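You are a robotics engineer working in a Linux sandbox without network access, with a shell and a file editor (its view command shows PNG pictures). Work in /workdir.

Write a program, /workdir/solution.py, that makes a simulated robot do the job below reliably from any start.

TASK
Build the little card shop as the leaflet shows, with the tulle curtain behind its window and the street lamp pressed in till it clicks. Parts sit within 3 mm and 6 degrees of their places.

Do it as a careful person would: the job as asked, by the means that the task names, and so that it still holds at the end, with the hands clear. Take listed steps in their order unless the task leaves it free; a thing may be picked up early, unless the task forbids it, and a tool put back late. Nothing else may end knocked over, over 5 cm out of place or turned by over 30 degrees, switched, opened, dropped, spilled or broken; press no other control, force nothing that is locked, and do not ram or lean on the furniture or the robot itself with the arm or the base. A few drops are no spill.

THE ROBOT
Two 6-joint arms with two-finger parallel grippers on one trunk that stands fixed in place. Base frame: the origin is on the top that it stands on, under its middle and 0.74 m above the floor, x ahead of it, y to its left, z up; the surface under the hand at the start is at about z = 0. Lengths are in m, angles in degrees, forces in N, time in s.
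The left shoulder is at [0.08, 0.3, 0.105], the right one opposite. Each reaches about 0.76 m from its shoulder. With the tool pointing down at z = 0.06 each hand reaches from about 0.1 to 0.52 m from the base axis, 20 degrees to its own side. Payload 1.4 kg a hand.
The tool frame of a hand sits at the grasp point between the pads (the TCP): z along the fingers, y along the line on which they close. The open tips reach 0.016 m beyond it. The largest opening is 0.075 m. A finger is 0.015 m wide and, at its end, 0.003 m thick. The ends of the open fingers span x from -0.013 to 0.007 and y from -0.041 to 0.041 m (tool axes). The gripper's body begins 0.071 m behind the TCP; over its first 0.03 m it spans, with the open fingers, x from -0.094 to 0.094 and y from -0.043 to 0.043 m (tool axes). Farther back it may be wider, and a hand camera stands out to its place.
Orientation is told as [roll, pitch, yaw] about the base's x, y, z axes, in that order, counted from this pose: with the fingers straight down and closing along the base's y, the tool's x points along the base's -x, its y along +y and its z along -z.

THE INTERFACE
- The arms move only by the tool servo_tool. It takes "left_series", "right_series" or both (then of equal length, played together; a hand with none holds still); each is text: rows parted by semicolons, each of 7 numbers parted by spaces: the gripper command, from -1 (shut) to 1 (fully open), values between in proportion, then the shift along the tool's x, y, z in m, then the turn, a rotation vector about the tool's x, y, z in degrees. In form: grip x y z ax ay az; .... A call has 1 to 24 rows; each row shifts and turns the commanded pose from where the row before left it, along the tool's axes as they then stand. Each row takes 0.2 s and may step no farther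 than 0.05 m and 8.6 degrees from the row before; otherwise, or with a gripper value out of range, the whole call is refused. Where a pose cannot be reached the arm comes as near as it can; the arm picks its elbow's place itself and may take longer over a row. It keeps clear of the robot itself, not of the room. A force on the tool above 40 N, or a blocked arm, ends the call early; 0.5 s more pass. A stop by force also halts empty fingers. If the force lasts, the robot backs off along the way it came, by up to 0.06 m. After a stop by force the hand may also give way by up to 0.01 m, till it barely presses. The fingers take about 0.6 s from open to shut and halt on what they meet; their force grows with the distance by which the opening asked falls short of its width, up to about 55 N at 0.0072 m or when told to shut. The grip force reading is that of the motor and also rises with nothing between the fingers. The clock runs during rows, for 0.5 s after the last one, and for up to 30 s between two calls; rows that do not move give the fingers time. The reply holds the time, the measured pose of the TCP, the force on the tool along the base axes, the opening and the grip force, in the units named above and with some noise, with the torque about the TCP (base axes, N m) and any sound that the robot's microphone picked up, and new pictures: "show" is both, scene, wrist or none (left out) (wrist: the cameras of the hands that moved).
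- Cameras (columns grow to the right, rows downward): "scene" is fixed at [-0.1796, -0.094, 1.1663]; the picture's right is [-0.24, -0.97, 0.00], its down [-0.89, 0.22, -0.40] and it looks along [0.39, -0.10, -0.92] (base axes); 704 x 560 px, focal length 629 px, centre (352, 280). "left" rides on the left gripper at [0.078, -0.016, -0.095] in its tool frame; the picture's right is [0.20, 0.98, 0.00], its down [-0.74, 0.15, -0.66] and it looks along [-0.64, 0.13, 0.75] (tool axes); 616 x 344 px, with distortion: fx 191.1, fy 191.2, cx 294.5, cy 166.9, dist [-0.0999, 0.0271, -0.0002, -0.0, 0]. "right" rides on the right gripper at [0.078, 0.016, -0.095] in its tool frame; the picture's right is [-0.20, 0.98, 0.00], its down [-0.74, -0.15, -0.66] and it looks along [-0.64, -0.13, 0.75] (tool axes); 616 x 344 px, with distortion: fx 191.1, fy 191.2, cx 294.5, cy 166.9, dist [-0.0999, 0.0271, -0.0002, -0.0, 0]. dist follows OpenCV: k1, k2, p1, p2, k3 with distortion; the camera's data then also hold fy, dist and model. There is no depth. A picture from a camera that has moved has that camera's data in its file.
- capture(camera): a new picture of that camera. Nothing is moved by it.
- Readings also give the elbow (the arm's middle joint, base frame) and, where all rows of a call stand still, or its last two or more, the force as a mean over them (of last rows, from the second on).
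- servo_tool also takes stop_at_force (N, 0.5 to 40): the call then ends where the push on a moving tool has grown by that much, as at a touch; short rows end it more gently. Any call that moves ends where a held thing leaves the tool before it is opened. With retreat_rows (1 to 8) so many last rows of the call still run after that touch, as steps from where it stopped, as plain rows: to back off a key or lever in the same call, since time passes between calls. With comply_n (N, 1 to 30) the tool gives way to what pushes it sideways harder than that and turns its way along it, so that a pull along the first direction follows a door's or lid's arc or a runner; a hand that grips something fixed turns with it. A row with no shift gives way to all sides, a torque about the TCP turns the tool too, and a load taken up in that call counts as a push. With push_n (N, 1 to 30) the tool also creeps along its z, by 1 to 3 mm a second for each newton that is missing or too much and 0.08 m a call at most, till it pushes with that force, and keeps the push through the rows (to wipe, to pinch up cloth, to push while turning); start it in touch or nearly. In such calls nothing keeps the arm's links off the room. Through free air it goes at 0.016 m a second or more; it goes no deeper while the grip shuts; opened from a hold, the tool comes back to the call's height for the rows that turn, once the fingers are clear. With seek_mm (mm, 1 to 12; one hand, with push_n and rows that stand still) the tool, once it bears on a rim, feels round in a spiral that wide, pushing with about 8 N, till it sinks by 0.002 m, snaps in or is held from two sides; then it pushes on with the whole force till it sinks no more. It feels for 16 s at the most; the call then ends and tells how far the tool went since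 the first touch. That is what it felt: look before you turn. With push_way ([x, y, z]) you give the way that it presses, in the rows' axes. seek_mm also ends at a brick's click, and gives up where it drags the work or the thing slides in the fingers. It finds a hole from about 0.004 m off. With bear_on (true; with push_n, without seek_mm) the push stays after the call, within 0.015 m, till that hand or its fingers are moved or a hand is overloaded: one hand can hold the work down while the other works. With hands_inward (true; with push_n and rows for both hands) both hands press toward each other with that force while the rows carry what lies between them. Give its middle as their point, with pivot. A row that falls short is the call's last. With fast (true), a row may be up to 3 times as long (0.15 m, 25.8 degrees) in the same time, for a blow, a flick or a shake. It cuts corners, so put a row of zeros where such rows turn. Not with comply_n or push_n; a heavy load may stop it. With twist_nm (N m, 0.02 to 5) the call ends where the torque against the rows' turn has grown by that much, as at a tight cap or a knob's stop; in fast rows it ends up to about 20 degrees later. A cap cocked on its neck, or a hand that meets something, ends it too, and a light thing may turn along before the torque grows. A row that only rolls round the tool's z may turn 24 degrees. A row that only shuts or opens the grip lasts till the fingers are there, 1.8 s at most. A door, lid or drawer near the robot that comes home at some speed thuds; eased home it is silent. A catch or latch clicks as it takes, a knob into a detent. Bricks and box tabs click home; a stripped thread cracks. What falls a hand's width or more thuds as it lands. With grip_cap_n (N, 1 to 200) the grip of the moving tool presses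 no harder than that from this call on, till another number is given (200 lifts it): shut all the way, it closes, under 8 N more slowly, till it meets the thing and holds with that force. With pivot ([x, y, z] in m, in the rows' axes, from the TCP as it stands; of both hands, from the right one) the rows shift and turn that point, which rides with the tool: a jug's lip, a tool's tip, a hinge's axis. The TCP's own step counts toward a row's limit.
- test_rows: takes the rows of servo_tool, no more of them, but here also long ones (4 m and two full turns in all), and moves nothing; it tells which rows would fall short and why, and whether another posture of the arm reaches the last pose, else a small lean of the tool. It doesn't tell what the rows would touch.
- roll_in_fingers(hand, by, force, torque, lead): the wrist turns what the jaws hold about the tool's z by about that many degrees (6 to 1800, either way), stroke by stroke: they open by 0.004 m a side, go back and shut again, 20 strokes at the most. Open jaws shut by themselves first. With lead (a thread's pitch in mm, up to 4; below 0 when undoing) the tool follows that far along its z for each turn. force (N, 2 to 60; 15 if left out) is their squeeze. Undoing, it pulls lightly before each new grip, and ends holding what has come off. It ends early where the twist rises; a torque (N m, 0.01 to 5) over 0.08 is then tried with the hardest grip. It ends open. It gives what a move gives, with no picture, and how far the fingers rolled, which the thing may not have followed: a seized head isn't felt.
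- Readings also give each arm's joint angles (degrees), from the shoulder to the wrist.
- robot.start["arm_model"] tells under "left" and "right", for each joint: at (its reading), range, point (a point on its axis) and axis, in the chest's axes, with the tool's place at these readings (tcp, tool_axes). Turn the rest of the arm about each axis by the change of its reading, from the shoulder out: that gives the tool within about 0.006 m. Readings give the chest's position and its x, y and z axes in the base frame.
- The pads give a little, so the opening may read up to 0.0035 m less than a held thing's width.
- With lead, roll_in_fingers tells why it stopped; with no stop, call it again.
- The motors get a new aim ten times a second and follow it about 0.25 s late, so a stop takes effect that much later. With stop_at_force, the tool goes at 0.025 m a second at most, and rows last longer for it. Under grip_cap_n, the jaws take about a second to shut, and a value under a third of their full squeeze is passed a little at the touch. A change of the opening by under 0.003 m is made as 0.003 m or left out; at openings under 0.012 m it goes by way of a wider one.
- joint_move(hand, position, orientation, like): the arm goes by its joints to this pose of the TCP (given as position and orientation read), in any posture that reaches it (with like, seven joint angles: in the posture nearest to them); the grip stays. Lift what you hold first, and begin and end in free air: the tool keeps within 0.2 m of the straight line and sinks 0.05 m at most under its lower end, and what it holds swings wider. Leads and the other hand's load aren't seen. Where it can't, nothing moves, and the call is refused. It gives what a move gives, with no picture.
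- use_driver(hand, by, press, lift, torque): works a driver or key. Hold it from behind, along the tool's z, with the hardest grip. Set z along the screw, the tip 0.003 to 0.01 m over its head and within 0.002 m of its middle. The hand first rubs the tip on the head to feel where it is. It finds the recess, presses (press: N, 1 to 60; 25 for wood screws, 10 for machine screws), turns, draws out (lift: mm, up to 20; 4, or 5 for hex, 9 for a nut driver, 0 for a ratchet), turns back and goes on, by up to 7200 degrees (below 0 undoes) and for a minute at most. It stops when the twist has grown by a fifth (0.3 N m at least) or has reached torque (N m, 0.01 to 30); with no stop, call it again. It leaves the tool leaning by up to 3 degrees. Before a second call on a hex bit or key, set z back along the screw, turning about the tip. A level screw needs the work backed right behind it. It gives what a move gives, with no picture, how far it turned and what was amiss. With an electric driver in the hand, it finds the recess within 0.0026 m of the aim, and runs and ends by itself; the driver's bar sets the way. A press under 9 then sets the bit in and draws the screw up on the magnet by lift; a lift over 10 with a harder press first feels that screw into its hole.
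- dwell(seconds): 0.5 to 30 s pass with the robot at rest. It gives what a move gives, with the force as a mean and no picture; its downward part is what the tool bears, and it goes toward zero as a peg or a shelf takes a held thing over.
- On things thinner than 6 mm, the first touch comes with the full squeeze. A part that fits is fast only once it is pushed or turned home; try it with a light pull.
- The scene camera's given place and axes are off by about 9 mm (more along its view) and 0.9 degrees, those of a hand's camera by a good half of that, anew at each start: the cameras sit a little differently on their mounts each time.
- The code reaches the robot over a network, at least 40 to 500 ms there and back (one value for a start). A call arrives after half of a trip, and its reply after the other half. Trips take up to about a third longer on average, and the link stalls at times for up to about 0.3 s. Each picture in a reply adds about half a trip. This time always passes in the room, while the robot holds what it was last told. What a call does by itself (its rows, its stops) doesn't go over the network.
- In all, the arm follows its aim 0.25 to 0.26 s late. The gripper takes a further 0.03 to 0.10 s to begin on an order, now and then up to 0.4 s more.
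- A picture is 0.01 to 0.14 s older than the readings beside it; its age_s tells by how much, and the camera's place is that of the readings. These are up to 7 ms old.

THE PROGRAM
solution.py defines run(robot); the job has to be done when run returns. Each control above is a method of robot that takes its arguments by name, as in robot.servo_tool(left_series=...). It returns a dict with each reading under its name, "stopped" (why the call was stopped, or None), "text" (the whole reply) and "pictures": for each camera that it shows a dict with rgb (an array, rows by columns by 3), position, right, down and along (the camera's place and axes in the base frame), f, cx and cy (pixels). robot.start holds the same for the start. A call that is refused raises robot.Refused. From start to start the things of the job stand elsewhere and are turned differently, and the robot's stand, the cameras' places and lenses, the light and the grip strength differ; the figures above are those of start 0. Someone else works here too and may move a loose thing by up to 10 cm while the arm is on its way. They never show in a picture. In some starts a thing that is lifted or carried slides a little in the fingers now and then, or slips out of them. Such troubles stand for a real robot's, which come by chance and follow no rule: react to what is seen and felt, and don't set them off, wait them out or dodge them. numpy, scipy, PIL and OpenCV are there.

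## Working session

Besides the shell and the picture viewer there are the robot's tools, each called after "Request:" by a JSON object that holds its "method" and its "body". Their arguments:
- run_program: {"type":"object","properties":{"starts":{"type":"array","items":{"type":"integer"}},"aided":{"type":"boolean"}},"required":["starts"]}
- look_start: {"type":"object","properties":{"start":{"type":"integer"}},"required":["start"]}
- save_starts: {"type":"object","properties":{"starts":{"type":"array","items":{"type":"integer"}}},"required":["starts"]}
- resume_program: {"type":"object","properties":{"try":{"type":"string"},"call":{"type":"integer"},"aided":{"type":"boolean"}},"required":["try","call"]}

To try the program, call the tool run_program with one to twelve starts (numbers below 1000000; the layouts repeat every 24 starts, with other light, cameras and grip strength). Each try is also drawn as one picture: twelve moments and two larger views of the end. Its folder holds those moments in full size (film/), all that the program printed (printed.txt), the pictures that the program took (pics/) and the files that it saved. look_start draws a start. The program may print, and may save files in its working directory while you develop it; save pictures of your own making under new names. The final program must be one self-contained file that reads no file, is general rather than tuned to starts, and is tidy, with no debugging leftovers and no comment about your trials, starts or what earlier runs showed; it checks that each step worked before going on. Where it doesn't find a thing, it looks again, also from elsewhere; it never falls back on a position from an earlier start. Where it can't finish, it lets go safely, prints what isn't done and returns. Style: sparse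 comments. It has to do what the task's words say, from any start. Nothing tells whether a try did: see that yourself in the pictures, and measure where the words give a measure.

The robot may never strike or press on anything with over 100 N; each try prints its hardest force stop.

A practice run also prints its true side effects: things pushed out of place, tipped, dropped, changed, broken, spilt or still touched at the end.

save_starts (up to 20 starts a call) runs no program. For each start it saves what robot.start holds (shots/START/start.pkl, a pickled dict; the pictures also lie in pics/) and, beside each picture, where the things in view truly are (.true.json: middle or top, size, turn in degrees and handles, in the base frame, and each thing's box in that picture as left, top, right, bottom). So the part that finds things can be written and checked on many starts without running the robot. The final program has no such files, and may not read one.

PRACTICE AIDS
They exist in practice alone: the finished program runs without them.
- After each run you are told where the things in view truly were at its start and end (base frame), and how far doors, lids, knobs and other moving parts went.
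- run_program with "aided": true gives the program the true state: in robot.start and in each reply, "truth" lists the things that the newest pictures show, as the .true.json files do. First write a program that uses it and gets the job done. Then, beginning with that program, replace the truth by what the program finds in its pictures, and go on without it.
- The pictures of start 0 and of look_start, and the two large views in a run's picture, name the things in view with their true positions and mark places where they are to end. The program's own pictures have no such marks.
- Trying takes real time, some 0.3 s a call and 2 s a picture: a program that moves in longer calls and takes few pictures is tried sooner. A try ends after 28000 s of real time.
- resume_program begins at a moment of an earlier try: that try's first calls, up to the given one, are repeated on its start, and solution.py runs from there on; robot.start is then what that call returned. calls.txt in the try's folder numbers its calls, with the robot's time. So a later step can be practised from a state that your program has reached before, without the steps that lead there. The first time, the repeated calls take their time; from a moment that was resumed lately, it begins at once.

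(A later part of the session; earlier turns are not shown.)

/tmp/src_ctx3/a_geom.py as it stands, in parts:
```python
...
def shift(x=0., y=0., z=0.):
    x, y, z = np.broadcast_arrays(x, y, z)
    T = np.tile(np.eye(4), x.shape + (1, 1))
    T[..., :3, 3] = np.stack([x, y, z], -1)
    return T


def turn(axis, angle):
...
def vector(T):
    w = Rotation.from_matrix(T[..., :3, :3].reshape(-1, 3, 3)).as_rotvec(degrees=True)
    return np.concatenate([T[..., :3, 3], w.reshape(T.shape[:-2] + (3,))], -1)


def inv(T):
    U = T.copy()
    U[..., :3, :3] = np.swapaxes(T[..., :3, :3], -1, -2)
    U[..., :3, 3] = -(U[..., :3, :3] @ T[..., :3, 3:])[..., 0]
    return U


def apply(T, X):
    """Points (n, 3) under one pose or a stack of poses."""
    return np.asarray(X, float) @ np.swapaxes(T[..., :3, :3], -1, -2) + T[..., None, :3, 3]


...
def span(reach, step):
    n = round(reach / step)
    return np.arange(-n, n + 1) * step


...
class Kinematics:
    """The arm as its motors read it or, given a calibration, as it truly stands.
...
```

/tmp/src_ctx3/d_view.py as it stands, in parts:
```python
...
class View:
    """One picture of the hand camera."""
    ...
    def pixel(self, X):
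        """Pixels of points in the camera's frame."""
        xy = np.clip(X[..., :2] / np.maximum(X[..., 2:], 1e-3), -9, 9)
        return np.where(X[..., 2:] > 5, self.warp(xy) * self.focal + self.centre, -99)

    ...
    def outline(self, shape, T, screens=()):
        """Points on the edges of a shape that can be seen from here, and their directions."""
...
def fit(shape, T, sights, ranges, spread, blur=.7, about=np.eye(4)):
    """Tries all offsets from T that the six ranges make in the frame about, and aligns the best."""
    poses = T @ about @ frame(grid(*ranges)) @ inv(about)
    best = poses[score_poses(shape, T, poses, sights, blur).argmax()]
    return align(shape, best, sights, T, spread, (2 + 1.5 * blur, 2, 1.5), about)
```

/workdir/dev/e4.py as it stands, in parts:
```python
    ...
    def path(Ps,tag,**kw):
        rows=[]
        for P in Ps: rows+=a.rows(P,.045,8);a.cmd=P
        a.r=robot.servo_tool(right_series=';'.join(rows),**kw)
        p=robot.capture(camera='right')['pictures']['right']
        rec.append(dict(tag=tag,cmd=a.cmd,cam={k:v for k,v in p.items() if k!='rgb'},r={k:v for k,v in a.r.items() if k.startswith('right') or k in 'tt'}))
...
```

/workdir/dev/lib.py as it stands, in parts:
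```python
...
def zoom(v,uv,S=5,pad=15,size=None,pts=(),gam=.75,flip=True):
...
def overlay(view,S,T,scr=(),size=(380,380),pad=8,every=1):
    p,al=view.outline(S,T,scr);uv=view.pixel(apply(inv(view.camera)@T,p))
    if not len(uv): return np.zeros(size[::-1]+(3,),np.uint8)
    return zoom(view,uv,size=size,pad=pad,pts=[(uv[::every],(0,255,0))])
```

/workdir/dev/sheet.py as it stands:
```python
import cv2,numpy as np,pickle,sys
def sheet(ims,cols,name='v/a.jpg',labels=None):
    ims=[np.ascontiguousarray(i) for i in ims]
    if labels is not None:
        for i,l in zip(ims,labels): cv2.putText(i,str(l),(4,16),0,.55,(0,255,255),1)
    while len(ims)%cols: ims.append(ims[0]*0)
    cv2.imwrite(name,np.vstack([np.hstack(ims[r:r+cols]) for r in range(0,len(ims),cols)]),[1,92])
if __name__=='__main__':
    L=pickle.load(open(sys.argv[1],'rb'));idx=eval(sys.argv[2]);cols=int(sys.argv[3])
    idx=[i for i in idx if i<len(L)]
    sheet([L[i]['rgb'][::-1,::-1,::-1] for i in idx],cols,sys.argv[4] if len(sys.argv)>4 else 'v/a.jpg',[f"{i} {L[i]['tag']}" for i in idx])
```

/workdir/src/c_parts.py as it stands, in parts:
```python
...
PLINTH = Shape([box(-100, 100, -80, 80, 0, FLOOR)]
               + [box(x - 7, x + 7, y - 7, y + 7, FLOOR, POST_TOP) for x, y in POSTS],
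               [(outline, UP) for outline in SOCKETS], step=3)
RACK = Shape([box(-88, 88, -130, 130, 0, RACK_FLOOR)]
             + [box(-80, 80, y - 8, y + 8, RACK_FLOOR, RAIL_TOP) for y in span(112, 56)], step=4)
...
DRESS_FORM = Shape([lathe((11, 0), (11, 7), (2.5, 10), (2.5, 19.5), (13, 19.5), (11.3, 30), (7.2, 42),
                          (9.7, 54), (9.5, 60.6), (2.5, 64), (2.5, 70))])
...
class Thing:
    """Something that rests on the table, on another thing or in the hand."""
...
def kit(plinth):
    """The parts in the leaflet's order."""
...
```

Request:
{"method": "run_program", "body": {"starts": [7,0], "aided": true}}

```text
start 7: the program ran to its end; ended at 473 s after 363 calls; force stops 0; side effects: cs rear is still touched; picture: runs/019_start7/film.png
truly, at the start (base frame, m): shop plinth middle [0.277, -0.409, 0.051], turned -91.0 degrees; striped rear wall middle [0.441, -0.2, 0.048], turned -90.0 degrees; short side wall middle [0.273, -0.24, 0.048], turned -90.0 degrees; short side wall middle [0.329, -0.16, 0.048], turned -90.0 degrees; shop front wall middle [0.385, -0.2, 0.048], turned -90.0 degrees; tulle curtain middle [0.217, -0.24, 0.045], turned -90.0 degrees; arched gate middle [0.215, -0.15, 0.04], turned -90.0 degrees; little dress form middle [0.254, -0.595, 0.035], turned 125.0 degrees; little shop counter middle [0.142, -0.502, 0.017], turned -58.0 degrees; little rose pot middle [0.352, -0.561, 0.016], turned -112.0 degrees; little rose pot middle [0.399, -0.486, 0.016], turned -54.0 degrees; lattice roof middle [0.365, -0.708, 0.023], turned -90.0 degrees; roof sign middle [0.271, -0.155, 0.024], turned -90.0 degrees; brick chimney middle [0.058, -0.53, 0.017], turned 61.0 degrees; little street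 lamp middle [0.219, -0.68, 0.038], turned 113.0 degrees; blue house page middle [0.37, 0.245, 0.005], turned -92.0 degrees
truly, at the end (base frame, m): shop plinth middle [0.277, -0.409, 0.051], turned -91.0 degrees; striped rear wall middle [0.342, -0.403, 0.148], turned 88.0 degrees; short side wall middle [0.273, -0.24, 0.048], turned -90.0 degrees; short side wall middle [0.329, -0.16, 0.048], turned -90.0 degrees; shop front wall middle [0.385, -0.2, 0.048], turned -90.0 degrees; tulle curtain middle [0.27, -0.435, 0.047], turned 89.0 degrees; arched gate middle [0.215, -0.15, 0.04], turned -90.0 degrees; little dress form middle [0.29, -0.435, 0.043], turned 147.0 degrees; little shop counter middle [0.312, -0.375, 0.025], turned -91.0 degrees; little rose pot middle [0.352, -0.561, 0.016], turned -112.0 degrees; little rose pot middle [0.399, -0.486, 0.016], turned -54.0 degrees; lattice roof middle [0.365, -0.708, 0.023], turned -90.0 degrees; roof sign middle [0.271, -0.155, 0.024], turned -90.0 degrees; brick chimney middle [0.058, -0.53, 0.017], turned 61.0 degrees; little street lamp middle [0.219, -0.68, 0.038], turned 113.0 degrees; blue house page middle [0.37, 0.245, 0.005], turned -92.0 degrees
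0.93 -0.17] [ 54.   409.05  77.83  47.     5.27]
   lower 75 [ 0.28  0.02 83.95 -1.51  0.41  0.02] F [1.9, -0.8, 6.5]
   lower 89 [ 0.8   0.6  89.19 -0.37 -0.05  0.13] F [-2.7, 0.4, -2.4]
   lower 75 [-0.03  0.93 84.01 -1.22  0.4   0.04] F [1.7, -0.9, 5.5]
   lower 89 [ 0.5   1.82 88.35  0.02  0.02  0.13] F [-1.9, -0.8, -1.5]
   lower 75 [-1.77 -0.9  83.87 -0.93  0.28 -0.03] F [2.4, -2.3, 7.4]
   lower 89 [-1.46 -1.53 90.18 -0.26  0.04  0.  ] F [-2.7, 0.2, -0.9]
   sight [-0.57  0.01 -0.04 -0.23 -0.96 -0.21] [ 55.   327.    60.3   51.     6.07]
   lower 75 [-0.71 -1.13 83.77 -1.18  0.32  0.08] F [1.3, -1.5, 5.5]
   lower 89 [-0.98 -1.54 90.24 -0.22  0.06  0.03] F [-2.0, 0.3, -1.1]
   lower 75 [-0.26 -1.51 83.75 -0.99  0.3   0.03] F [1.2, -1.2, 5.8]
   lower 89 [ 0.03 -1.44 88.86 -0.32  0.06  0.06] F [-1.1, 0.3, -1.8]
   lower 75 [ 2.02 -2.08 83.75 -0.99  0.19  0.03] F [2.3, -1.6, 5.7]
   lower 89 [ 1.41 -2.59 90.96 -0.31  0.15 -0.05] F [-2.6, 0.8, -2.6]
   sight [-0.59 -0.01 -0.03 -0.23 -0.83 -0.19] [ 57.   362.87  72.09  50.     6.25]
   lower 75 [ 1.61  0.77 83.99 -1.27  0.1   0.  ] F [2.8, -0.9, 6.2]
   lower 89 [ 0.79  1.45 89.16 -0.21  0.03  0.03] F [-1.8, -0.1, -1.7]
   lower 75 [ 1.06  1.78 83.59 -1.16  0.29  0.07] F [1.2, -1.4, 6.8]
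   lower 89 [ 0.95  1.65 89.89 -0.5   0.05  0.1 ] F [-1.5, 0.3, -0.7]
   lower 75 [-0.58  1.22 83.61 -1.36  0.21  0.13] F [2.3, -1.3, 6.9]
   lower 89 [-0.63  1.74 90.06 -0.2   0.12 -0.28] F [-1.8, 0.6, -0.4]
   sight [-0.63 -0.03 -0.03 -0.23 -0.74 -0.18] [ 55.   401.24  72.26  45.     4.73]
   lower 75 [-0.79  0.45 83.53 -1.04  0.14  0.08] F [-0.4, 0.1, 3.5]
   lower 89 [-1.33 -0.27 88.91 -0.08  0.07 -0.27] F [-2.4, 0.0, -1.8]
   lower 75 [-2.07  1.02 83.37 -1.33  0.26 -0.15] F [1.4, -1.6, 6.6]
   lower 89 [-1.17  2.52 90.22 -0.28 -0.1  -0.02] F [-2.7, 1.2, -1.7]
   lower 75 [-1.76 -2.08 83.47 -1.32  0.36  0.05] F [1.8, -0.3, 6.2]
   lower 89 [-1.54 -1.7  89.84 -0.37 -0.    0.  ] F [-2.3, 0.0, -1.3]
   sight [-0.6  -0.04 -0.06 -0.21 -0.53 -0.16] [ 54.   333.04  58.21  49.     6.3 ]
   lower 75 [-1.01 -4.28 83.82 -1.3   0.33  0.12] F [2.0, -1.6, 4.7]
   lower 89 [-0.92 -3.7  88.9  -0.34  0.17  0.27] F [-2.0, 0.2, -0.6]
   lower 75 [ 0.92 -2.73 83.59 -1.02  0.3   0.14] F [1.2, -0.3, 5.9]
   lower 89 [ 0.8  -3.35 91.5  -0.44  0.17  0.19] F [-2.0, -0.1, -1.5]
   lower 75 [ 2.03 -1.91 83.28 -1.02  0.3   0.04] F [2.3, -0.9, 5.4]
   lower 89 [ 1.52 -3.15 90.21 -0.54  0.17  0.02] F [-2.0, 0.5, -1.8]
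TROUBLE it would not go in

start 0: the program ran to its end; ended at 737 s after 495 calls; force stops 0; side effects: cs front is still touched; picture: runs/019_start0/film.png
truly, at the start (base frame, m): shop plinth middle [0.283, -0.46, 0.051], turned 77.0 degrees; striped rear wall middle [0.426, -0.176, 0.048], turned -84.0 degrees; short side wall middle [0.263, -0.232, 0.048], turned -84.0 degrees; short side wall middle [0.31, -0.147, 0.048], turned -84.0 degrees; shop front wall middle [0.37, -0.181, 0.048], turned -84.0 degrees; tulle curtain middle [0.207, -0.238, 0.045], turned -84.0 degrees; arched gate middle [0.197, -0.149, 0.04], turned -84.0 degrees; little dress form middle [0.214, -0.752, 0.035], turned -139.0 degrees; little shop counter middle [0.105, -0.516, 0.017], turned 70.0 degrees; little rose pot middle [0.427, -0.527, 0.016], turned -77.0 degrees; little rose pot middle [0.248, -0.633, 0.016], turned -7.0 degrees; lattice roof middle [0.383, -0.73, 0.023], turned 74.0 degrees; roof sign middle [0.253, -0.148, 0.024], turned -84.0 degrees; brick chimney middle [0.087, -0.613, 0.017], turned 20.0 degrees; little street lamp middle [0.149, -0.628, 0.038], turned 76.0 degrees; blue house page middle [0.37, 0.245, 0.005], turned -92.0 degrees
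truly, at the end (base frame, m): shop plinth middle [0.283, -0.46, 0.051], turned 77.0 degrees; striped rear wall middle [0.223, -0.446, 0.058], turned 77.0 degrees; short side wall middle [0.28, -0.385, 0.058], turned 167.0 degrees; short side wall middle [0.248, -0.525, 0.058], turned 167.0 degrees; shop front wall middle [0.308, -0.459, 0.15], turned 76.0 degrees; tulle curtain middle [0.297, -0.436, 0.047], turned -102.0 degrees; arched gate middle [0.318, -0.507, 0.042], turned -103.0 degrees; little dress form middle [0.275, -0.431, 0.043], turned 101.0 degrees; little shop counter middle [0.242, -0.485, 0.025], turned -103.0 degrees; little rose pot middle [0.427, -0.527, 0.016], turned -77.0 degrees; little rose pot middle [0.248, -0.633, 0.016], turned -7.0 degrees; lattice roof middle [0.383, -0.73, 0.023], turned 74.0 degrees; roof sign middle [0.254, -0.148, 0.024], turned -84.0 degrees; brick chimney middle [0.087, -0.613, 0.017], turned 20.0 degrees; little street lamp middle [0.149, -0.628, 0.038], turned 76.0 degrees; blue house page middle [0.37, 0.245, 0.005], turned -92.0 degrees
75 [ 1.77 -0.83 80.99 -1.    0.51 -0.02] F [0.6, -0.7, 5.5]
   lower 89 [ 2.46  0.21 89.03 -0.13  0.02 -0.05] F [-1.7, 1.8, -1.1]
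   sight [-0.36 -0.13  0.31  0.75 -1.94 -0.19] 0.76
   lower 75 [ 0.96  0.89 80.83 -0.74  0.22  0.02] F [1.6, -2.3, 6.6]
   lower 89 [ 1.4   1.29 90.64 -0.45  0.12  0.05] F [-2.1, 1.0, -1.9]
   lower 75 [-1.14 -0.16 80.67 -0.94  0.41 -0.02] F [0.2, -0.7, 4.8]
   lower 89 [-0.96 -1.11 91.15 -0.55  0.21  0.08] F [-2.6, 1.4, -2.0]
   lower 75 [-1.65 -1.21 80.52 -0.76  0.2   0.22] F [1.2, -2.1, 4.6]
   lower 89 [-2.28 -3.42 89.75 -0.54  0.21 -0.02] F [-0.9, 0.9, -1.8]
   sight [-0.23 -0.07  0.25  0.76 -1.62 -0.21] 0.78
   lower 75 [-0.15 -1.53 81.04 -0.51 -0.    0.02] F [0.8, -1.9, 4.5]
   lower 89 [ 0.62 -1.71 89.95 -0.21 -0.1   0.14] F [-2.2, 0.8, -1.7]
   lower 75 [ 0.38 -2.24 80.99 -0.7   0.2   0.08] F [0.8, -1.6, 4.2]
   lower 89 [-0.12 -3.1  89.99 -0.4   0.1   0.1 ] F [-1.5, 1.6, -0.5]
   lower 75 [ 3.69 -0.28 81.1  -0.69  0.21  0.28] F [1.6, -2.7, 5.3]
   lower 89 [ 4.23 -1.22 89.6  -0.19  0.04 -0.05] F [-1.4, 2.1, -2.4]
   sight [-0.45 -0.12  0.33  0.76 -1.57 -0.21] 0.76
   lower 75 [ 1.68 -0.54 81.07 -0.92  0.26  0.41] F [0.9, -1.5, 3.4]
   lower 89 [ 2.26 -0.65 90.87 -0.13 -0.02  0.2 ] F [0.5, 0.3, 0.1]
   lower 75 [ 0.59  2.12 80.82 -1.02  0.45  0.15] F [1.1, -1.7, 4.6]
   lower 89 [ 0.78  1.31 89.07 -0.34  0.37  0.27] F [-3.2, 2.1, -1.8]
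   lower 75 [ 0.02  2.94 80.64 -0.75  0.14  0.16] F [1.8, -2.2, 4.7]
   lower 89 [ 1.52  3.78 89.22 -0.16 -0.15  0.3 ] F [-1.6, 0.7, -0.6]
   sight [-0.38 -0.08  0.21  0.75 -1.24 -0.21] 0.77
   lower 75 [-1.38  2.37 81.   -0.82  0.11  0.03] F [1.1, -2.9, 4.0]
   lower 89 [ 0.46  4.02 90.54 -0.05 -0.07  0.22] F [-1.6, 1.1, -1.6]
   lower 75 [-2.24 -1.07 81.05 -0.73  0.21  0.31] F [2.1, -1.9, 5.2]
   lower 89 [-1.64 -0.88 89.69 -0.13  0.13  0.05] F [-0.7, 0.8, -1.8]
   lower 75 [-1.95 -0.62 80.86 -0.91  0.32  0.06] F [0.5, -1.7, 4.4]
   lower 89 [-1.29 -0.34 88.46 -0.42  0.12  0.13] F [-0.9, 0.6, -1.2]
   sight [-0.39 -0.1   0.26  0.72 -1.14 -0.23] 0.77
   lower 75 [ 0.34 -2.5  80.94 -0.84  0.14  0.12] F [0.1, -1.8, 4.5]
   lower 89 [ 3.44 -2.54 89.55 -0.05 -0.13  0.2 ] F [-2.0, 1.5, -2.8]
   lower 75 [ 0.82 -1.63 80.97 -0.84  0.24  0.12] F [1.6, -2.0, 4.3]
   lower 89 [ 1.87 -2.62 90.3  -0.45  0.15  0.21] F [-1.5, 1.3, -1.2]
   lower 75 [ 1.87 -1.57 80.63 -0.92  0.46 -0.05] F [1.1, -1.6, 4.9]
   lower 89 [ 2.34 -1.69 90.09 -0.44  0.16  0.01] F [-0.9, 0.1, -1.1]
TROUBLE it would not go in
```

```bash
cd /workdir && grep -v "lower 89" runs/019_start7/printed.txt | head -42 | cut -c1-150; echo; grep -v "lower 89" runs/019_start0/printed.txt | sed -n '/== curtain/,$p' | head -62 | cut -c1-150
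```

```text
cal [0.62 0.44 0.77 0.54 0.74 1.12 0.81 0.69 0.42] [ 0.    0.12 -0.06 -1.51 -0.33 -3.47  0.89  1.43 -9.91 -0.52 -0.02 -0.25  1.22 -0.11 -0.48]
== counter cost 0.3 tilt -5 [ 0.  0. 36.] pic 19 call 41
 gap 19.1 force 59 [0.81 0.72 0.77] call 53
   sight [-0.33  0.06  0.65  0.17 -0.31  0.2 ] [ 95.   571.37 231.93  93.     5.1 ]
   sight [-0.28  0.04  0.61  0.19 -0.46  0.26] [ 76.   419.58 190.09  65.     6.6 ]
   sight [-0.32  0.04  0.63  0.17 -0.53  0.27] [ 76.   411.05 205.54  64.     6.45]
   lower -2 [-0.36  0.45  6.3  -0.02  0.29 -0.05] F [0.3, -1.4, 8.2]
   lower 12 [-0.12  2.03 12.35  0.17  0.1  -0.44] F [1.6, -1.1, -0.7]
   lower -2 [-0.47 -0.3   6.43  0.06 -0.01 -0.05] F [0.6, -1.3, 10.7]
   lower 12 [-0.76 -0.89 13.35  0.16 -0.01 -0.04] F [-0.9, 0.4, -2.0]
   lower -2 [ 1.03 -0.64 -1.21 -0.15 -0.1   0.03] F [0.9, -0.5, 4.6]
   press 6 [ 1.04 -0.94 -1.5  -0.16 -0.29 -0.07] F [-0.4, -0.5, 8.7]
 true (array([-33.59,  33.42,   8.  ,   0.  ]), 0) want [-34.  34.   8.  -0.] curtain 2 gate 0
== dress form cost 0.0 tilt -0 [ 0.  0. 54.] pic 27 call 94
 gap 17.3 force 59 [0.65 0.57 0.55] call 107
   sight [-0.67 -0.06 -0.7   0.48 -0.03  0.01] [108.   555.7  256.4  104.     3.61]
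   sight [-0.74 -0.06 -0.66  0.45  0.03  0.01] [ 98.   481.37 178.8   84.     4.68]
   sight [-0.75 -0.06 -0.64  0.43  0.08  0.  ] [ 92.   485.93 178.42  84.     5.65]
   lower -2 [ 0.62 -0.17 -0.31 -0.16 -0.16 -0.35] F [0.5, -0.1, 3.4]
   press 6 [ 0.9  -1.06 -0.62 -0.37 -0.25 -0.55] F [0.7, -0.2, 6.4]
 true (array([  25.77,   13.45,    8.  , -122.  ]), 0) want [  26.   14.    8. -120.] curtain 2 gate 0
== curtain cost 0.7 tilt -0 [18.  0. 77.] pic 35 call 128
 gap 2.2 force 59 [0.79 0.78 0.7 ] call 139
   sight [-0.2   0.03  0.    0.33 -0.32  0.57] [ 97.   590.87 123.6   93.     6.14]
   sight [-0.15  0.11  0.03  0.27 -0.28  0.3 ] [107.   494.64  87.38  97.     6.71]
   sight [-0.09  0.19  0.03  0.25 -0.27  0.03] [107.   469.23  98.96  96.     8.88]
   lower -2 [-0.31 -0.91  0.85 -0.1  -0.05 -0.11] F [1.8, -1.2, 5.9]
   press 6 [-0.54  0.41  0.55  0.21  0.03 -0.21] F [-0.7, 0.6, 7.3]
   lower 3 [ 0.13 -0.45  4.1   0.1  -0.16 -0.01] F [-1.0, 0.1, -1.1]
   prop [ 0.3  -0.83  0.82  1.79 -0.18  0.09] F [1.3, -1.3, 5.6]
 true (array([ 26.12,  -6.55,   8.  , 180.  ]), 2) want [  26.   -8.    8. -180.] curtain 2 gate 0
== rear wall cost 0.9 tilt -15 [ 0.  0. 66.] pic 43 call 161
 gap 2.0 force 60 [0.59 0.59 0.52] call 174
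   sight [ 0.17 -0.03 -0.02 -0.12 -0.04  0.02] [ 52.   382.98  72.4   45.     6.06]
   sight [ 0.04 -0.04 -0.03 -0.12 -0.24 -0.01] [ 50.   391.69  77.3   43.     4.31]
   sight [-0.52 -0.01 -0.04 -0.22 -0.99 -0.18] [ 56.   332.16  60.47  48.     5.38]
   lower 75 [-0.56 -0.13 83.99 -1.14  0.4   0.01] F [1.8, -1.4, 7.4]
   lower 75 [-0.67 -0.85 84.01 -1.33  0.41  0.16] F [1.7, -0.8, 5.6]
   lower 75 [ 0.44 -0.7  83.73 -0.66  0.26  0.09] F [3.5, -2.2, 7.5]
   sight [-0.49 -0.02 -0.01 -0.21 -0.93 -0.17] [ 54.   409.05  77.83  47.     5.27]
   lower 75 [ 0.28  0.02 83.95 -1.51  0.41  0.02] F [1.9, -0.8, 6.5]
   lower 75 [-0.03  0.93 84.01 -1.22  0.4   0.04] F [1.7, -0.9, 5.5]

== curtain cost 0.7 tilt -0 [18.  0. 77.] pic 35 call 105
 gap 2.0 force 55 [0.79 0.79 0.72] call 118
   sight [ 0.53  0.01  0.3   0.37 -0.67  0.62] [115.   556.06 116.66 104.     6.6 ]
   sight [ 0.54  0.01  0.29  0.43 -0.82  0.66] [ 94.   473.51 108.94  87.    10.55]
   sight [ 0.66 -0.04  0.3   0.37 -0.68  0.98] [ 97.   443.18 111.12  82.     9.37]
   lower -2 [-0.31  0.5  -0.05 -0.14 -0.04 -0.02] F [2.4, -0.8, 4.8]
   press 6 [-1.37  0.03 -1.1  -0.25  0.25 -0.13] F [-0.7, -0.3, 7.0]
   lower 3 [-1.07  0.13  0.44 -0.24 -0.16 -0.02] F [0.4, 0.2, -1.0]
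   prop [-0.55  0.58  0.18  1.67 -0.17 -0.17] F [1.1, -1.4, 5.3]
 true (array([  26.31,   -7.27,    8.  , -179.  ]), 1) want [  26.   -8.    8. -180.] curtain 1 gate 0
== rear wall cost 0.4 tilt -10 [ 0.  0. 66.] pic 43 call 138
 gap 2.0 force 56 [0.65 0.65 0.53] call 150
   sight [-0.1   0.   -0.09 -0.15  0.04  0.44] [ 76.   313.13  82.39  69.     6.43]
   sight [ 0.37  0.65 -0.    0.43 -1.02  0.33] [ 78.   313.77  87.55  73.     7.13]
   sight [ 0.45  0.61 -0.5   0.73  0.73  1.03] [ 83.   318.16  77.4   74.     6.24]
   lower 75 [ 0.21  0.36 74.6  -0.42 -0.48 -0.11] F [1.3, -1.5, 0.8]
   lower -3 [-0.33 -0.53  2.1  -0.22 -0.36 -0.34] F [-1.2, -1.8, 7.6]
   press 6 [-0.64  0.13  1.72 -0.02 -0.35 -0.48] F [-1.3, 0.4, 6.5]
 true (array([ 0.14, 61.61, 16.  ,  0.  ]), 0) want [-0. 62. 16. -0.] curtain 0 gate 0
== left wall cost 0.4 tilt -10 [ 0.  0. 70.] pic 51 call 175
 gap 2.0 force 55 [0.66 0.5  0.61] call 187
   sight [ 1.27  0.22  0.02  0.04 -0.02  0.33] [ 66.   330.16 111.31  60.     5.81]
   sight [ 1.35  0.27 -0.11  0.07 -0.03  0.36] [ 69.   360.54 126.24  61.     5.83]
   sight [ 1.36  0.29 -0.2   0.1  -0.07  0.36] [ 80.   275.94 119.54  60.     5.45]
   lower 75 [-1.08 -1.13 74.36 -0.35 -0.03  0.27] F [1.2, -0.6, 1.5]
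   lower -3 [-0.93 -1.47 -0.39  0.06 -0.13  0.21] F [0.4, -0.4, 3.4]
   press 6 [-0.66 -1.76 -0.86 -0.04 -0.23  0.23] F [-0.4, -0.4, 5.5]
 true (array([-71.21,  19.48,  16.  ,  90.  ]), 0) want [-72.  20.  16.  90.] curtain 0 gate 0
== right wall cost 0.4 tilt -10 [ 0.  0. 70.] pic 59 call 208
 gap 2.0 force 55 [0.79 0.72 0.66] call 220
   sight [ 0.75  0.19  0.11 -0.01  0.02  0.38] [ 65.   119.83  39.75  59.     7.22]
   sight [ 0.81  0.25 -0.09  0.03 -0.03  0.39] [ 70.   120.35  80.59  60.     6.84]
   sight [ 0.89  0.32 -0.27  0.06 -0.06  0.4 ] [68.   83.93 31.12 63.    7.12]
   lower 75 [ 0.44 -0.75 75.39  0.1  -0.01  0.06] F [0.3, 0.2, -0.6]
   lower -3 [ 0.85 -0.91  0.22  0.21 -0.2   0.05] F [-0.5, -1.0, 5.6]
   press 6 [ 1.31 -1.02 -0.16  0.21 -0.3   0.05] F [0.0, -0.9, 8.4]
 true (array([72.4 , 19.79, 16.  , 90.  ]), 0) want [72. 20. 16. 90.] curtain 0 gate 0
== gate cost 0.3 tilt 5 [ 0.  0. 60.] pic 67 call 243
 gap 2.2 force 55 [0.63 0.49 0.62] call 256
   sight [0.27 0.22 0.17 0.1  0.6  0.39] [ 57.   213.32 107.53  53.     7.04]
   sight [0.29 0.27 0.18 0.15 0.61 0.38] [ 64.   162.6   99.98  49.    10.6 ]
   sight [0.32 0.29 0.2  0.1  0.66 0.27] [ 57.   131.88  86.36  45.    12.92]
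   lower -2 [-0.59 -0.23 -1.4  -0.24  0.02  0.03] F [1.9, -1.4, 3.4]
   press 6 [-1.57 -0.54 -2.35 -0.35  0.21 -0.08] F [1.2, 0.3, 8.0]
 true (array([-37.92, -44.68,   8.  , 180.  ]), 11) want [ -38.  -39.    8. -180.] curtain 0 gate 11
== front wall cost 1.3 tilt -15 [-32.   0.  76.] pic 75 call 275
 gap 2.0 force 55 [0.73 0.6  0.58] call 286
   sight [ 1.29 -0.3   0.65  0.28 -2.23 -0.2 ] 0.75
   sight [ 0.9  -0.16  0.3   0.54 -2.28 -0.27] 0.75
   sight [-0.35 -0.11  0.31  0.75 -2.03 -0.21] 0.76
   lower 75 [-0.41 -1.04 81.14 -0.73  0.29  0.1 ] F [0.1, -1.5, 4.1]
   lower 75 [ 1.54  0.09 80.91 -0.72  0.21 -0.2 ] F [0.7, -1.9, 3.6]
   lower 75 [ 1.77 -0.83 80.99 -1.    0.51 -0.02] F [0.6, -0.7, 5.5]
   sight [-0.36 -0.13  0.31  0.75 -1.94 -0.19] 0.76
   lower 75 [ 0.96  0.89 80.83 -0.74  0.22  0.02] F [1.6, -2.3, 6.6]
   lower 75 [-1.14 -0.16 80.67 -0.94  0.41 -0.02] F [0.2, -0.7, 4.8]
   lower 75 [-1.65 -1.21 80.52 -0.76  0.2   0.22] F [1.2, -2.1, 4.6]
   sight [-0.23 -0.07  0.25  0.76 -1.62 -0.21] 0.78
   lower 75 [-0.15 -1.53 81.04 -0.51 -0.    0.02] F [0.8, -1.9, 4.5]
   lower 75 [ 0.38 -2.24 80.99 -0.7   0.2   0.08] F [0.8, -1.6, 4.2]
   lower 75 [ 3.69 -0.28 81.1  -0.69  0.21  0.28] F [1.6, -2.7, 5.3]
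   sight [-0.45 -0.12  0.33  0.76 -1.57 -0.21] 0.76
```

```bash
cd /workdir && cat > dev/rl.py <<'E'
from lib import *
def load(run):
    L=pickle.load(open(glob.glob(f'/workdir/runs/{run}*/log.pkl')[0],'rb'))
    class Lazy(dict):
        def __missing__(s,i):
            p=L[i];v=View(p,p['gap']*1000,Kinematics(p['model']));v.p=p;s[i]=v;return v
    return L,Lazy()
def calls(run): return pickle.load(open(glob.glob(f'/workdir/runs/{run}*/calls.pkl')[0],'rb'))[0]
_pl=Thing('plinth',PLINTH);KIT={p.name:p for p in kit(_pl)};SH={n:p.shape for n,p in KIT.items()};SH.update(plinth=PLINTH,rack=RACK)
def scr(v,*but): return [v.fingers]+[(SH[n],T) for n,(T,_) in v.p['things'].items() if n not in but]
def whole(v,names,S=2.9):
    pts=[]
    for n,col in zip(names,[(0,255,0),(255,0,255),(0,255,255),(255,255,0)]*4):
        T=v.p['things'][n][0];p,_=v.outline(SH[n],T,scr(v,n));pts.append((v.pixel(apply(inv(v.camera)@T,p)),col))
    return zoom(v,np.array([[0,0],[615,343]]),S=S,pad=0,pts=pts)
E
python - <<'E'
import sys;sys.path.insert(0,'/workdir/dev')
from rl import *
L,V=load('019_start7')
L0,V0=load('019_start0')
sheet([whole(V[50],['rear wall','plinth']),whole(V0[82],['front wall','plinth'])],1)
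E
```

```text
(no output)
```

View /workdir/v/a.jpg

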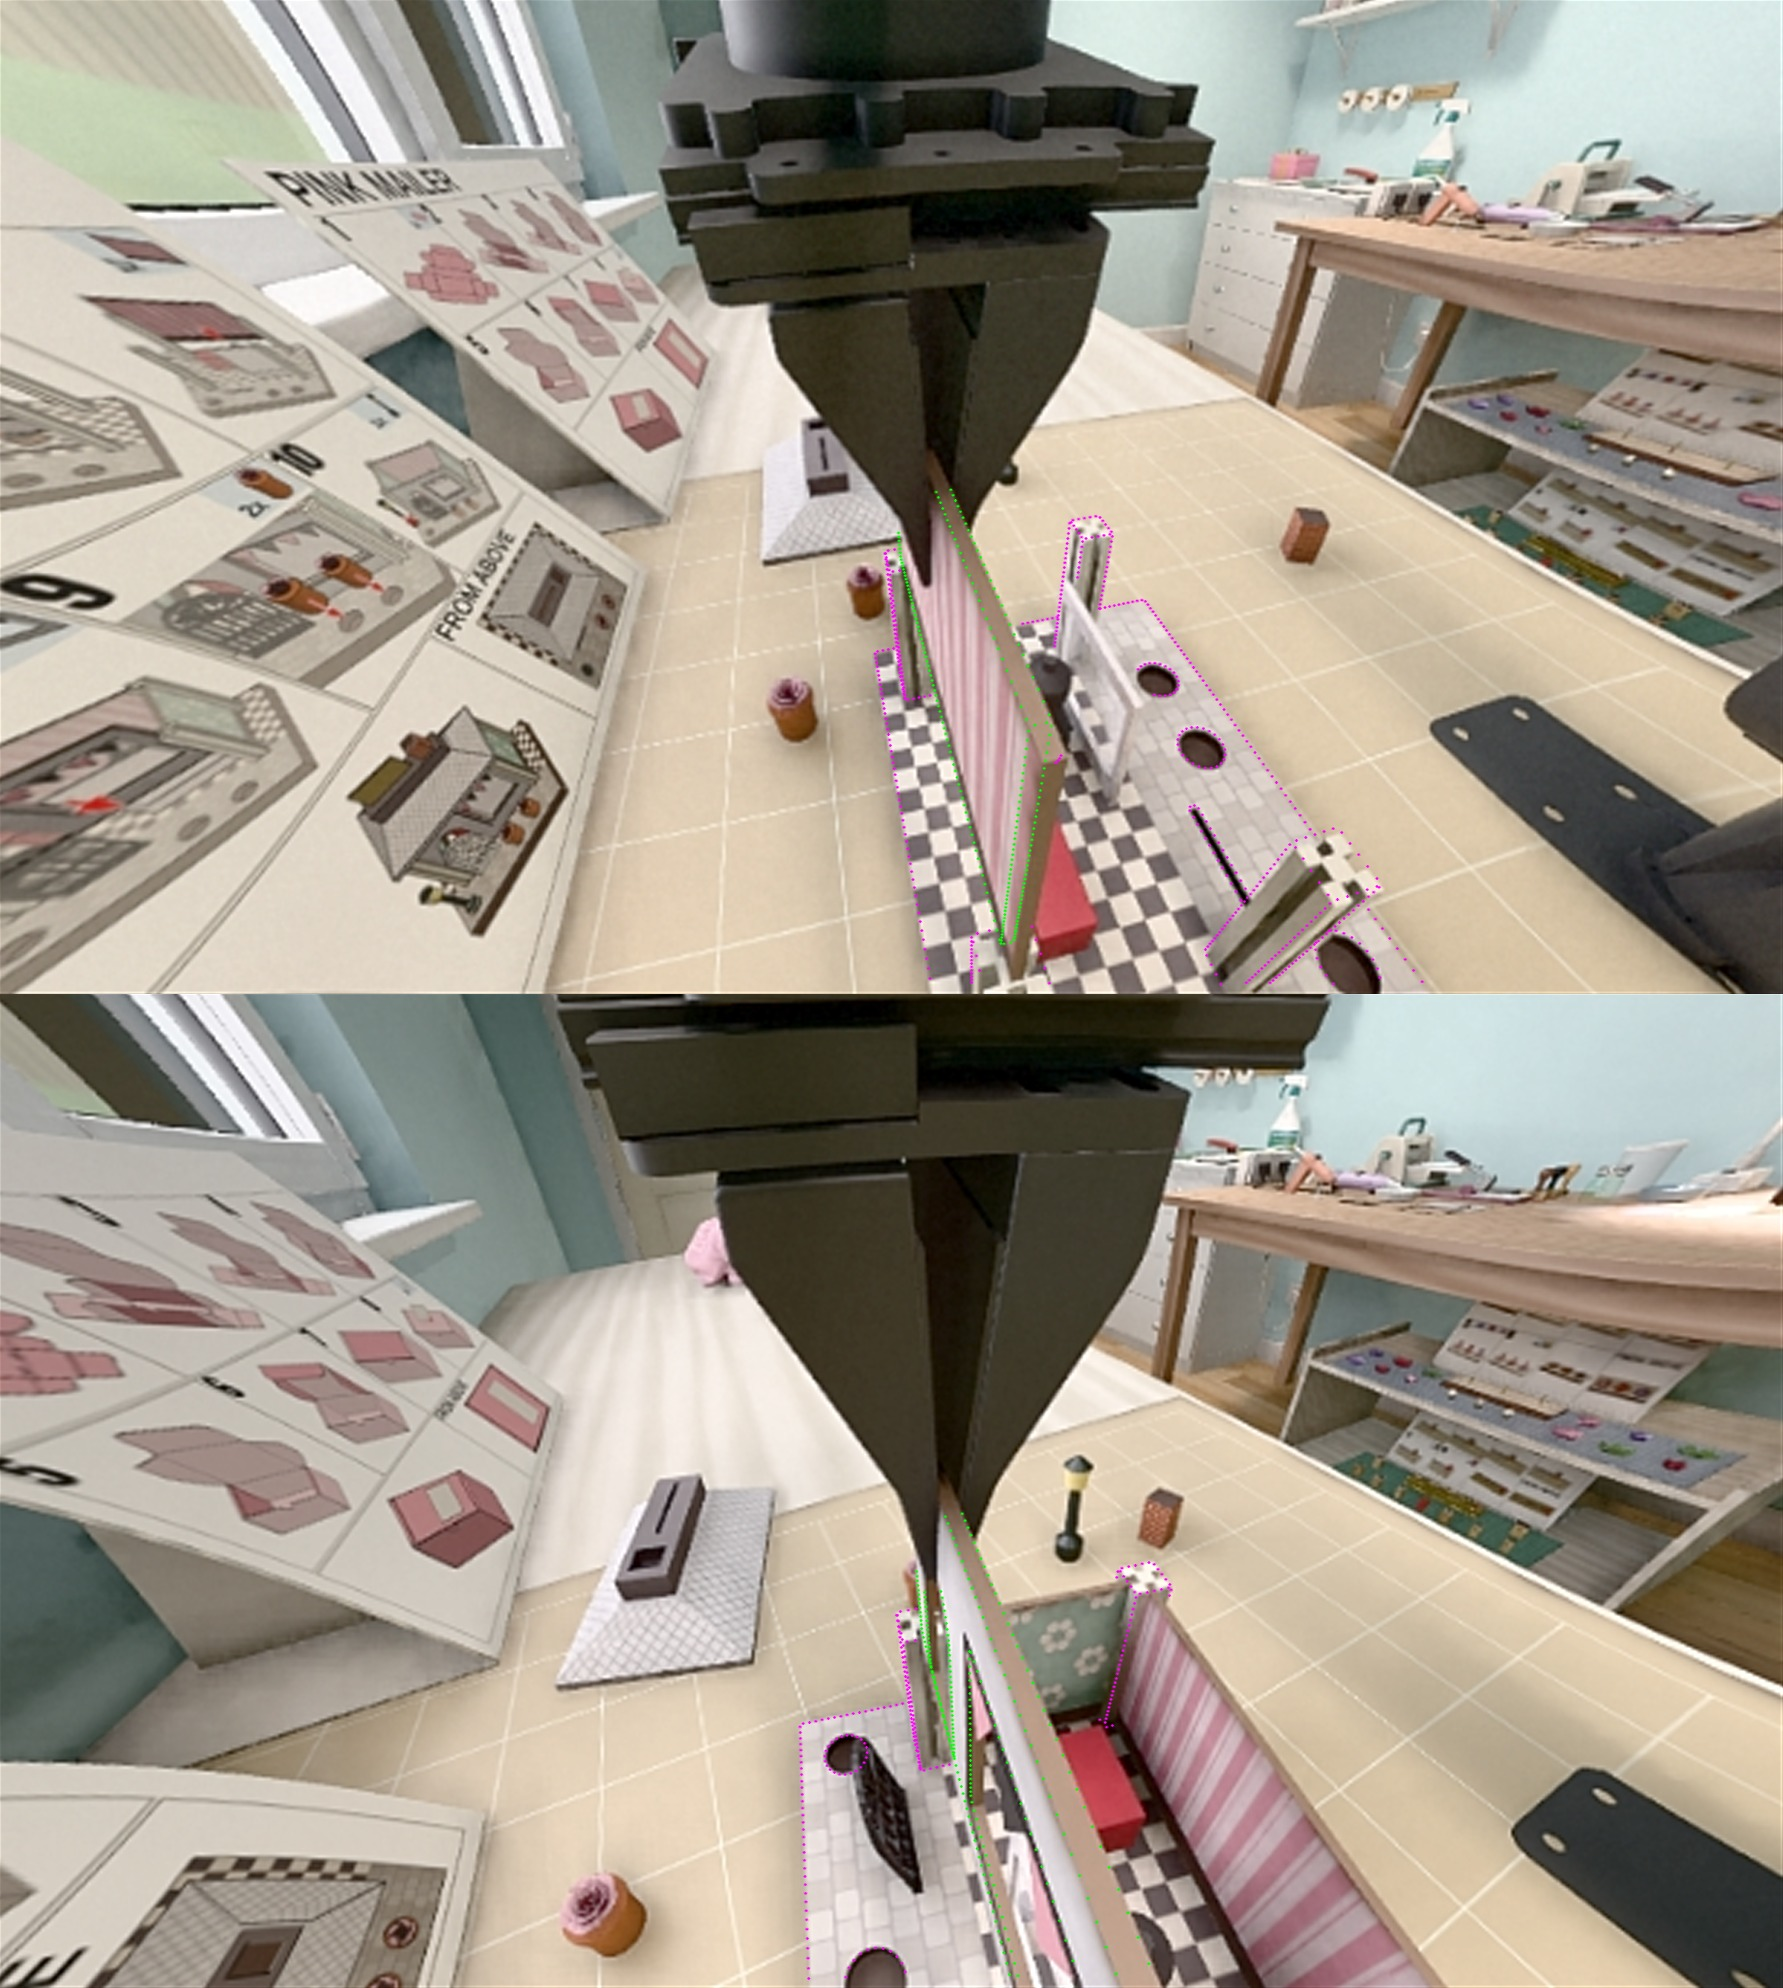

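```bash
cd /workdir && cat >> dev/rl.py <<'E'
NAMES = {'counter': 'little shop counter', 'dress form': 'little dress form', 'lamp': 'little street lamp', 'roof': 'lattice roof',
         'chimney': 'brick chimney', 'left pot': 'little rose pot', 'right pot': 'little rose pot', 'curtain': 'tulle curtain',
         'rear wall': 'striped rear wall', 'left wall': 'short side wall', 'right wall': 'short side wall', 'gate': 'arched gate',
         'front wall': 'shop front wall', 'sign': 'roof sign', 'plinth': 'shop plinth'}
def tr(p,name): return [t for t in p['truth'] or [] if t['name']==NAMES[name]]
def true_centre(p,name):
    """true centre of the held part in my world, by way of the plinth"""
    P=tr(p,'plinth');t=tr(p,name)
    if not P or not t: return None
    t=max(t,key=lambda t:t['centre'][2]);P=P[0];Pt=shift(P['centre'][0]*1000,P['centre'][1]*1000,0)@turn('z',P['yaw'])
    return apply(p['things']['plinth'][0]@inv(Pt),[np.array(t['centre'])*1000])[0]
def episodes(L):
    out={}
    for i,p in enumerate(L):
        if p['tag'] in KIT: out.setdefault(p['tag'],[]).append(i)
    return out
def true_local(L,V,name,idx):
    """true centre in the hand frame"""
    c=[apply(inv(V[i].hand),[true_centre(L[i],name)])[0] for i in idx if L[i]['things'][name][1] is not None and i>=idx[0]+5 and true_centre(L[i],name) is not None]
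    return np.mean(c,0) if c else None
E
cat > /tmp/t.py <<'E'
import sys;sys.path.insert(0,'/workdir/dev')
from rl import *
for run in ['012','019_start7','019_start0']:
    L,V=load(run);print(run)
    for name,idx in episodes(L).items():
        c=true_local(L,V,name,idx)
        if c is None: continue
        S=SH[name];mid=[(0,0,S.high[2]/2)]
        err=lambda T:(apply(inv(T),[c])[0]-mid[0]).round(1)
        taken=L[idx[2]]['things'][name][1];last=[L[i]['things'][name][1] for i in idx if L[i]['things'][name][1] is not None][-1]
        o=f"{name:11s} taken {err(taken)} last {err(last)}"
        if KIT[name].slot is not None:
            p=L[idx[2]];p1=L[idx[1]]
            R=p['things']['rack'][0]
            # where the panel was thought to be in the rack
            o+=f" in rack {vector(inv(R@KIT[name].slot)@p1['things'][name][0])[[0,1,3]].round(1)}"
            for i in idx[:3]:
                v=V[i];T,s=fit(RACK,R,[(v,np.eye(4),scr(v,'rack'))],(span(3,1),span(3,1),span(2,1),0,0,0),(5,5,2,.3,.3,1))
                o+=f" | {vector(inv(R)@T)[[0,1,2]].round(1)} {s:.2f}"
        print(o)
E
python /tmp/t.py
```

```text
012
counter     taken [-0.  -0.  -0.1] last [ 0.4 -0.4  0.3]
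dress form  taken [-0.1  0.4  0.4] last [-0.4  0.2  0. ]
curtain     taken [0.6 0.7 0.1] last [-0.5  0.4  0.2] in rack [-4.4  0.1 -1.2] | [ 0.2 -1.4  1.9] 0.68 | [-4.6  0.8 -0.8] 0.75 | [-3.5  0.8 -0.6] 0.72
rear wall   taken [-0.3  0.1  0.3] last [-0.8  0.1  0.1] in rack [-4.9  0.9 -1.5] | [ 0.2 -0.1 -0.1] 0.73 | [-0.2  0.  -0.1] 0.73 | [ 0.2 -0.2  0.3] 0.66
left wall   taken [0.6 0.8 0.1] last [-0.4  0.8  0.4] in rack [-0.1 -0.4 -1.9] | [ 0.1 -0.5  0.7] 0.68 | [ 1.2  0.1 -0.3] 0.72 | [0.7 0.2 0.7] 0.75
right wall  taken [ 1.2  0.6 -1. ] last [ 0.2  0.6 -0.9] in rack [ 0.1 -0.2 -1.8] | [-0.1 -0.3  0.1] 0.77 | [0.2 0.1 0.2] 0.78 | [0.2 0.3 0.3] 0.75
gate        taken [0.3 0.1 1.5] last [ 0.5 -0.1  1.4] in rack [ 0.5 -0.4  0.4] | [-0.5  0.3 -0.4] 0.79 | [-0.2  0.1 -0.2] 0.78 | [-0.  -0.6 -0.2] 0.75
front wall  taken [-0.4  0.2  0.2] last [-0.   0.4  0.1] in rack [-0.3 -0.6  1.4] | [-0.1 -0.4 -0.1] 0.72 | [1.3 0.2 0. ] 0.74 | [ 0.7 -2.1 -0.1] 0.67
019_start7
counter     taken [ 0.1 -0.3  0.6] last [-0.4 -0.3  1.2]
dress form  taken [-0.1 -0.5  0.3] last [ 0.1  0.2 -0.4]
curtain     taken [-1.3  0.4 -1.2] last [-1.   0.3 -1.2] in rack [-3.6  0.9 -1.2] | [-3.5 -0.4  0.9] 0.78 | [-4.1  0.1 -0.3] 0.80 | [-4.1 -0.4  0.2] 0.78
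rear wall   taken [ 4.4 -0.2  0.1] last [ 5.2 -0.1 -0.1] in rack [-5.1  0.6 -1.8] | [-0.1 -0.1 -0.2] 0.72 | [-0.1  0.  -0. ] 0.72 | [0.5 0.6 0.5] 0.67
019_start0
counter     taken [-0.  -0.4  0.8] last [ 0.2 -0.3  1.3]
dress form  taken [ 1.4 -0.3  3.6] last [ 1.9 -0.7  2.1]
curtain     taken [ 1.3 -0.2  0.4] last [ 1.3 -0.7  0.4] in rack [-0.5  0.4 -1.3] | [-0.7 -0.7  0.6] 0.81 | [ 0.2 -0.1  0.4] 0.80 | [-0.3 -0.8  0.8] 0.79
rear wall   taken [ 1.8  0.  -1.4] last [ 1.9  0.5 -1.3] in rack [-1.6 -0.  -1.9] | [-0.5 -0.2 -0.1] 0.78 | [0.8 0.2 0.1] 0.81 | [0.9 0.4 0.2] 0.70
left wall   taken [ 1.3 -0.1 -0.4] last [-0.   0.1 -0.3] in rack [-0.4 -0.4 -2.1] | [-0.3 -0.3  0.2] 0.71 | [1.2 0.1 0.1] 0.70 | [ 1.2 -0.1  0.8] 0.68
right wall  taken [ 0.8  0.1 -0.5] last [ 0.   0.3 -0.4] in rack [ 0.3 -0.1 -1.9] | [ 0.  -0.1  0.2] 0.77 | [0.9 0.2 0. ] 0.77 | [1.2 0.7 0.3] 0.77
gate        taken [ 1.  -0.8  0.9] last [ 0.5 -0.6  1.1] in rack [ 0.2 -1.   0.5] | [-0.6 -0.2 -0.4] 0.80 | [ 0.1  0.4 -0.2] 0.80 | [0.8 0.1 0.2] 0.79
front wall  taken [ 2.5 -0.2  0.6] last [ 3.6 -0.8  1.4] in rack [-1.2 -0.  -2. ] | [-0.6 -0.5  0.5] 0.76 | [0.6 0.2 0.1] 0.73 | [ 0.1 -0.1  0.8] 0.68
```

```bash
cd /workdir && grep -v "lower 89" runs/019_start0/printed.txt | head -20 | cut -c1-150; python - <<'E'
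import sys;sys.path.insert(0,'/workdir/dev')
from rl import *
L,V=load('019_start0');idx=episodes(L)['dress form'];ims=[];lab=[]
for i in idx[:-1]:
    v=V[i];T=L[min(i+1,idx[-2])]['things']['dress form'];T=T[0] if T[1] is None else v.hand@T[1]
    if i==idx[1]: T=L[i]['things']['dress form'][0]
    ims.append(overlay(v,DRESS_FORM,T,[v.fingers],size=(440,500),pad=15));t=tr(L[i],'dress form')
    print(i,T[:3,3],t and (t[0]['centre'],t[0]['foot_top_z'],t[0]['tilt']),v.hand[:3,3],v.gap);lab.append(i)
sheet(ims,4,labels=lab)
E
```

```text
cal [0.89 0.93 0.61 1.87 1.04 0.89 0.87 0.38 0.89] [-0.    0.16  0.54  2.32 -0.73  1.34  2.58 -1.05 13.66 -0.31 -0.27 -0.35 -0.17  0.   -0.67]
== counter cost 1.5 tilt -0 [ 0.  0. 36.] pic 19 call 42
 gap 19.0 force 55 [0.87 0.83 0.81] call 53
   sight [-0.11  0.09  0.46  0.06 -0.28  0.33] [ 79.   541.09 175.97  77.     5.28]
   sight [-0.07  0.07  0.5   0.01 -0.48  0.35] [ 83.   303.34 133.16  65.    10.88]
   sight [-0.1  -0.21  0.66 -0.37 -0.68  0.06] [ 70.   306.82 141.83  61.     9.93]
   lower -2 [-1.4  -0.22 -1.63 -0.05  0.04  0.4 ] F [-1.0, 0.5, 3.1]
   press 6 [-2.31 -0.8  -2.29 -0.06  0.34  0.29] F [-1.1, -1.0, 7.7]
 true (array([-33.58,  34.33,   8.  , 180.  ]), 0) want [ -34.   34.    8. -180.] curtain 2 gate 0
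== dress form cost 0.1 tilt -0 [ 0.  0. 54.] pic 27 call 72
 gap 17.0 force 55 [0.65 0.53 0.37] call 83
   sight [-0.91 -0.32 -1.57 -0.    1.28  0.03] [ 93.   557.63 199.58  94.     7.05]
   sight [-0.94 -0.29 -1.52  0.06  1.29  0.03] [ 92.   449.23 167.65  83.     8.33]
   sight [-0.95 -0.31 -1.51 -0.01  1.39  0.03] [ 98.   423.34 166.52  87.     9.95]
   lower -2 [ 0.23  0.64 -1.88  0.03  0.21  0.11] F [0.3, -0.5, 1.0]
   press 6 [-0.81  1.23 -2.79  0.12  0.31  0.11] F [-1.4, 0.5, 7.1]
 true (array([26.46, 14.32,  8.  , 24.  ]), 0) want [26. 14.  8. 15.] curtain 2 gate 0
== curtain cost 0.7 tilt -0 [18.  0. 77.] pic 35 call 105
 gap 2.0 force 55 [0.79 0.79 0.72] call 118
   sight [ 0.53  0.01  0.3   0.37 -0.67  0.62] [115.   556.06 116.66 104.     6.6 ]
27 [ 203.15 -750.66    0.02] ([0.214, -0.752, 0.035], [0.0, 0.07], 0) [ 191.48 -747.85  134.81] 39.0
28 [ 203.15 -750.66    0.02] ([0.214, -0.752, 0.035], [0.0, 0.07], 0) [ 202.4  -751.28   96.68] 39.0
29 [ 204.91 -752.81   14.53] ([0.214, -0.755, 0.053], [0.018, 0.088], 1) [ 203.39 -754.82   69.52] 17.0
30 [ 205.62 -752.07  113.37] ([0.212, -0.749, 0.149], [0.112, 0.186], 9) [ 200.3  -745.86  166.72] 17.0
31 [ 263.45 -430.09  117.2 ] ([0.276, -0.431, 0.154], [0.119, 0.189], 1) [ 263.68 -426.87  170.62] 17.0
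32 [ 262.45 -429.65   24.51] ([0.275, -0.43, 0.062], [0.026, 0.097], 1) [ 262.96 -426.28   77.97] 17.0
33 [ 263.84 -430.16   20.49] ([0.276, -0.43, 0.057], [0.022, 0.093], 2) [ 263.29 -426.2    73.91] 17.0
```

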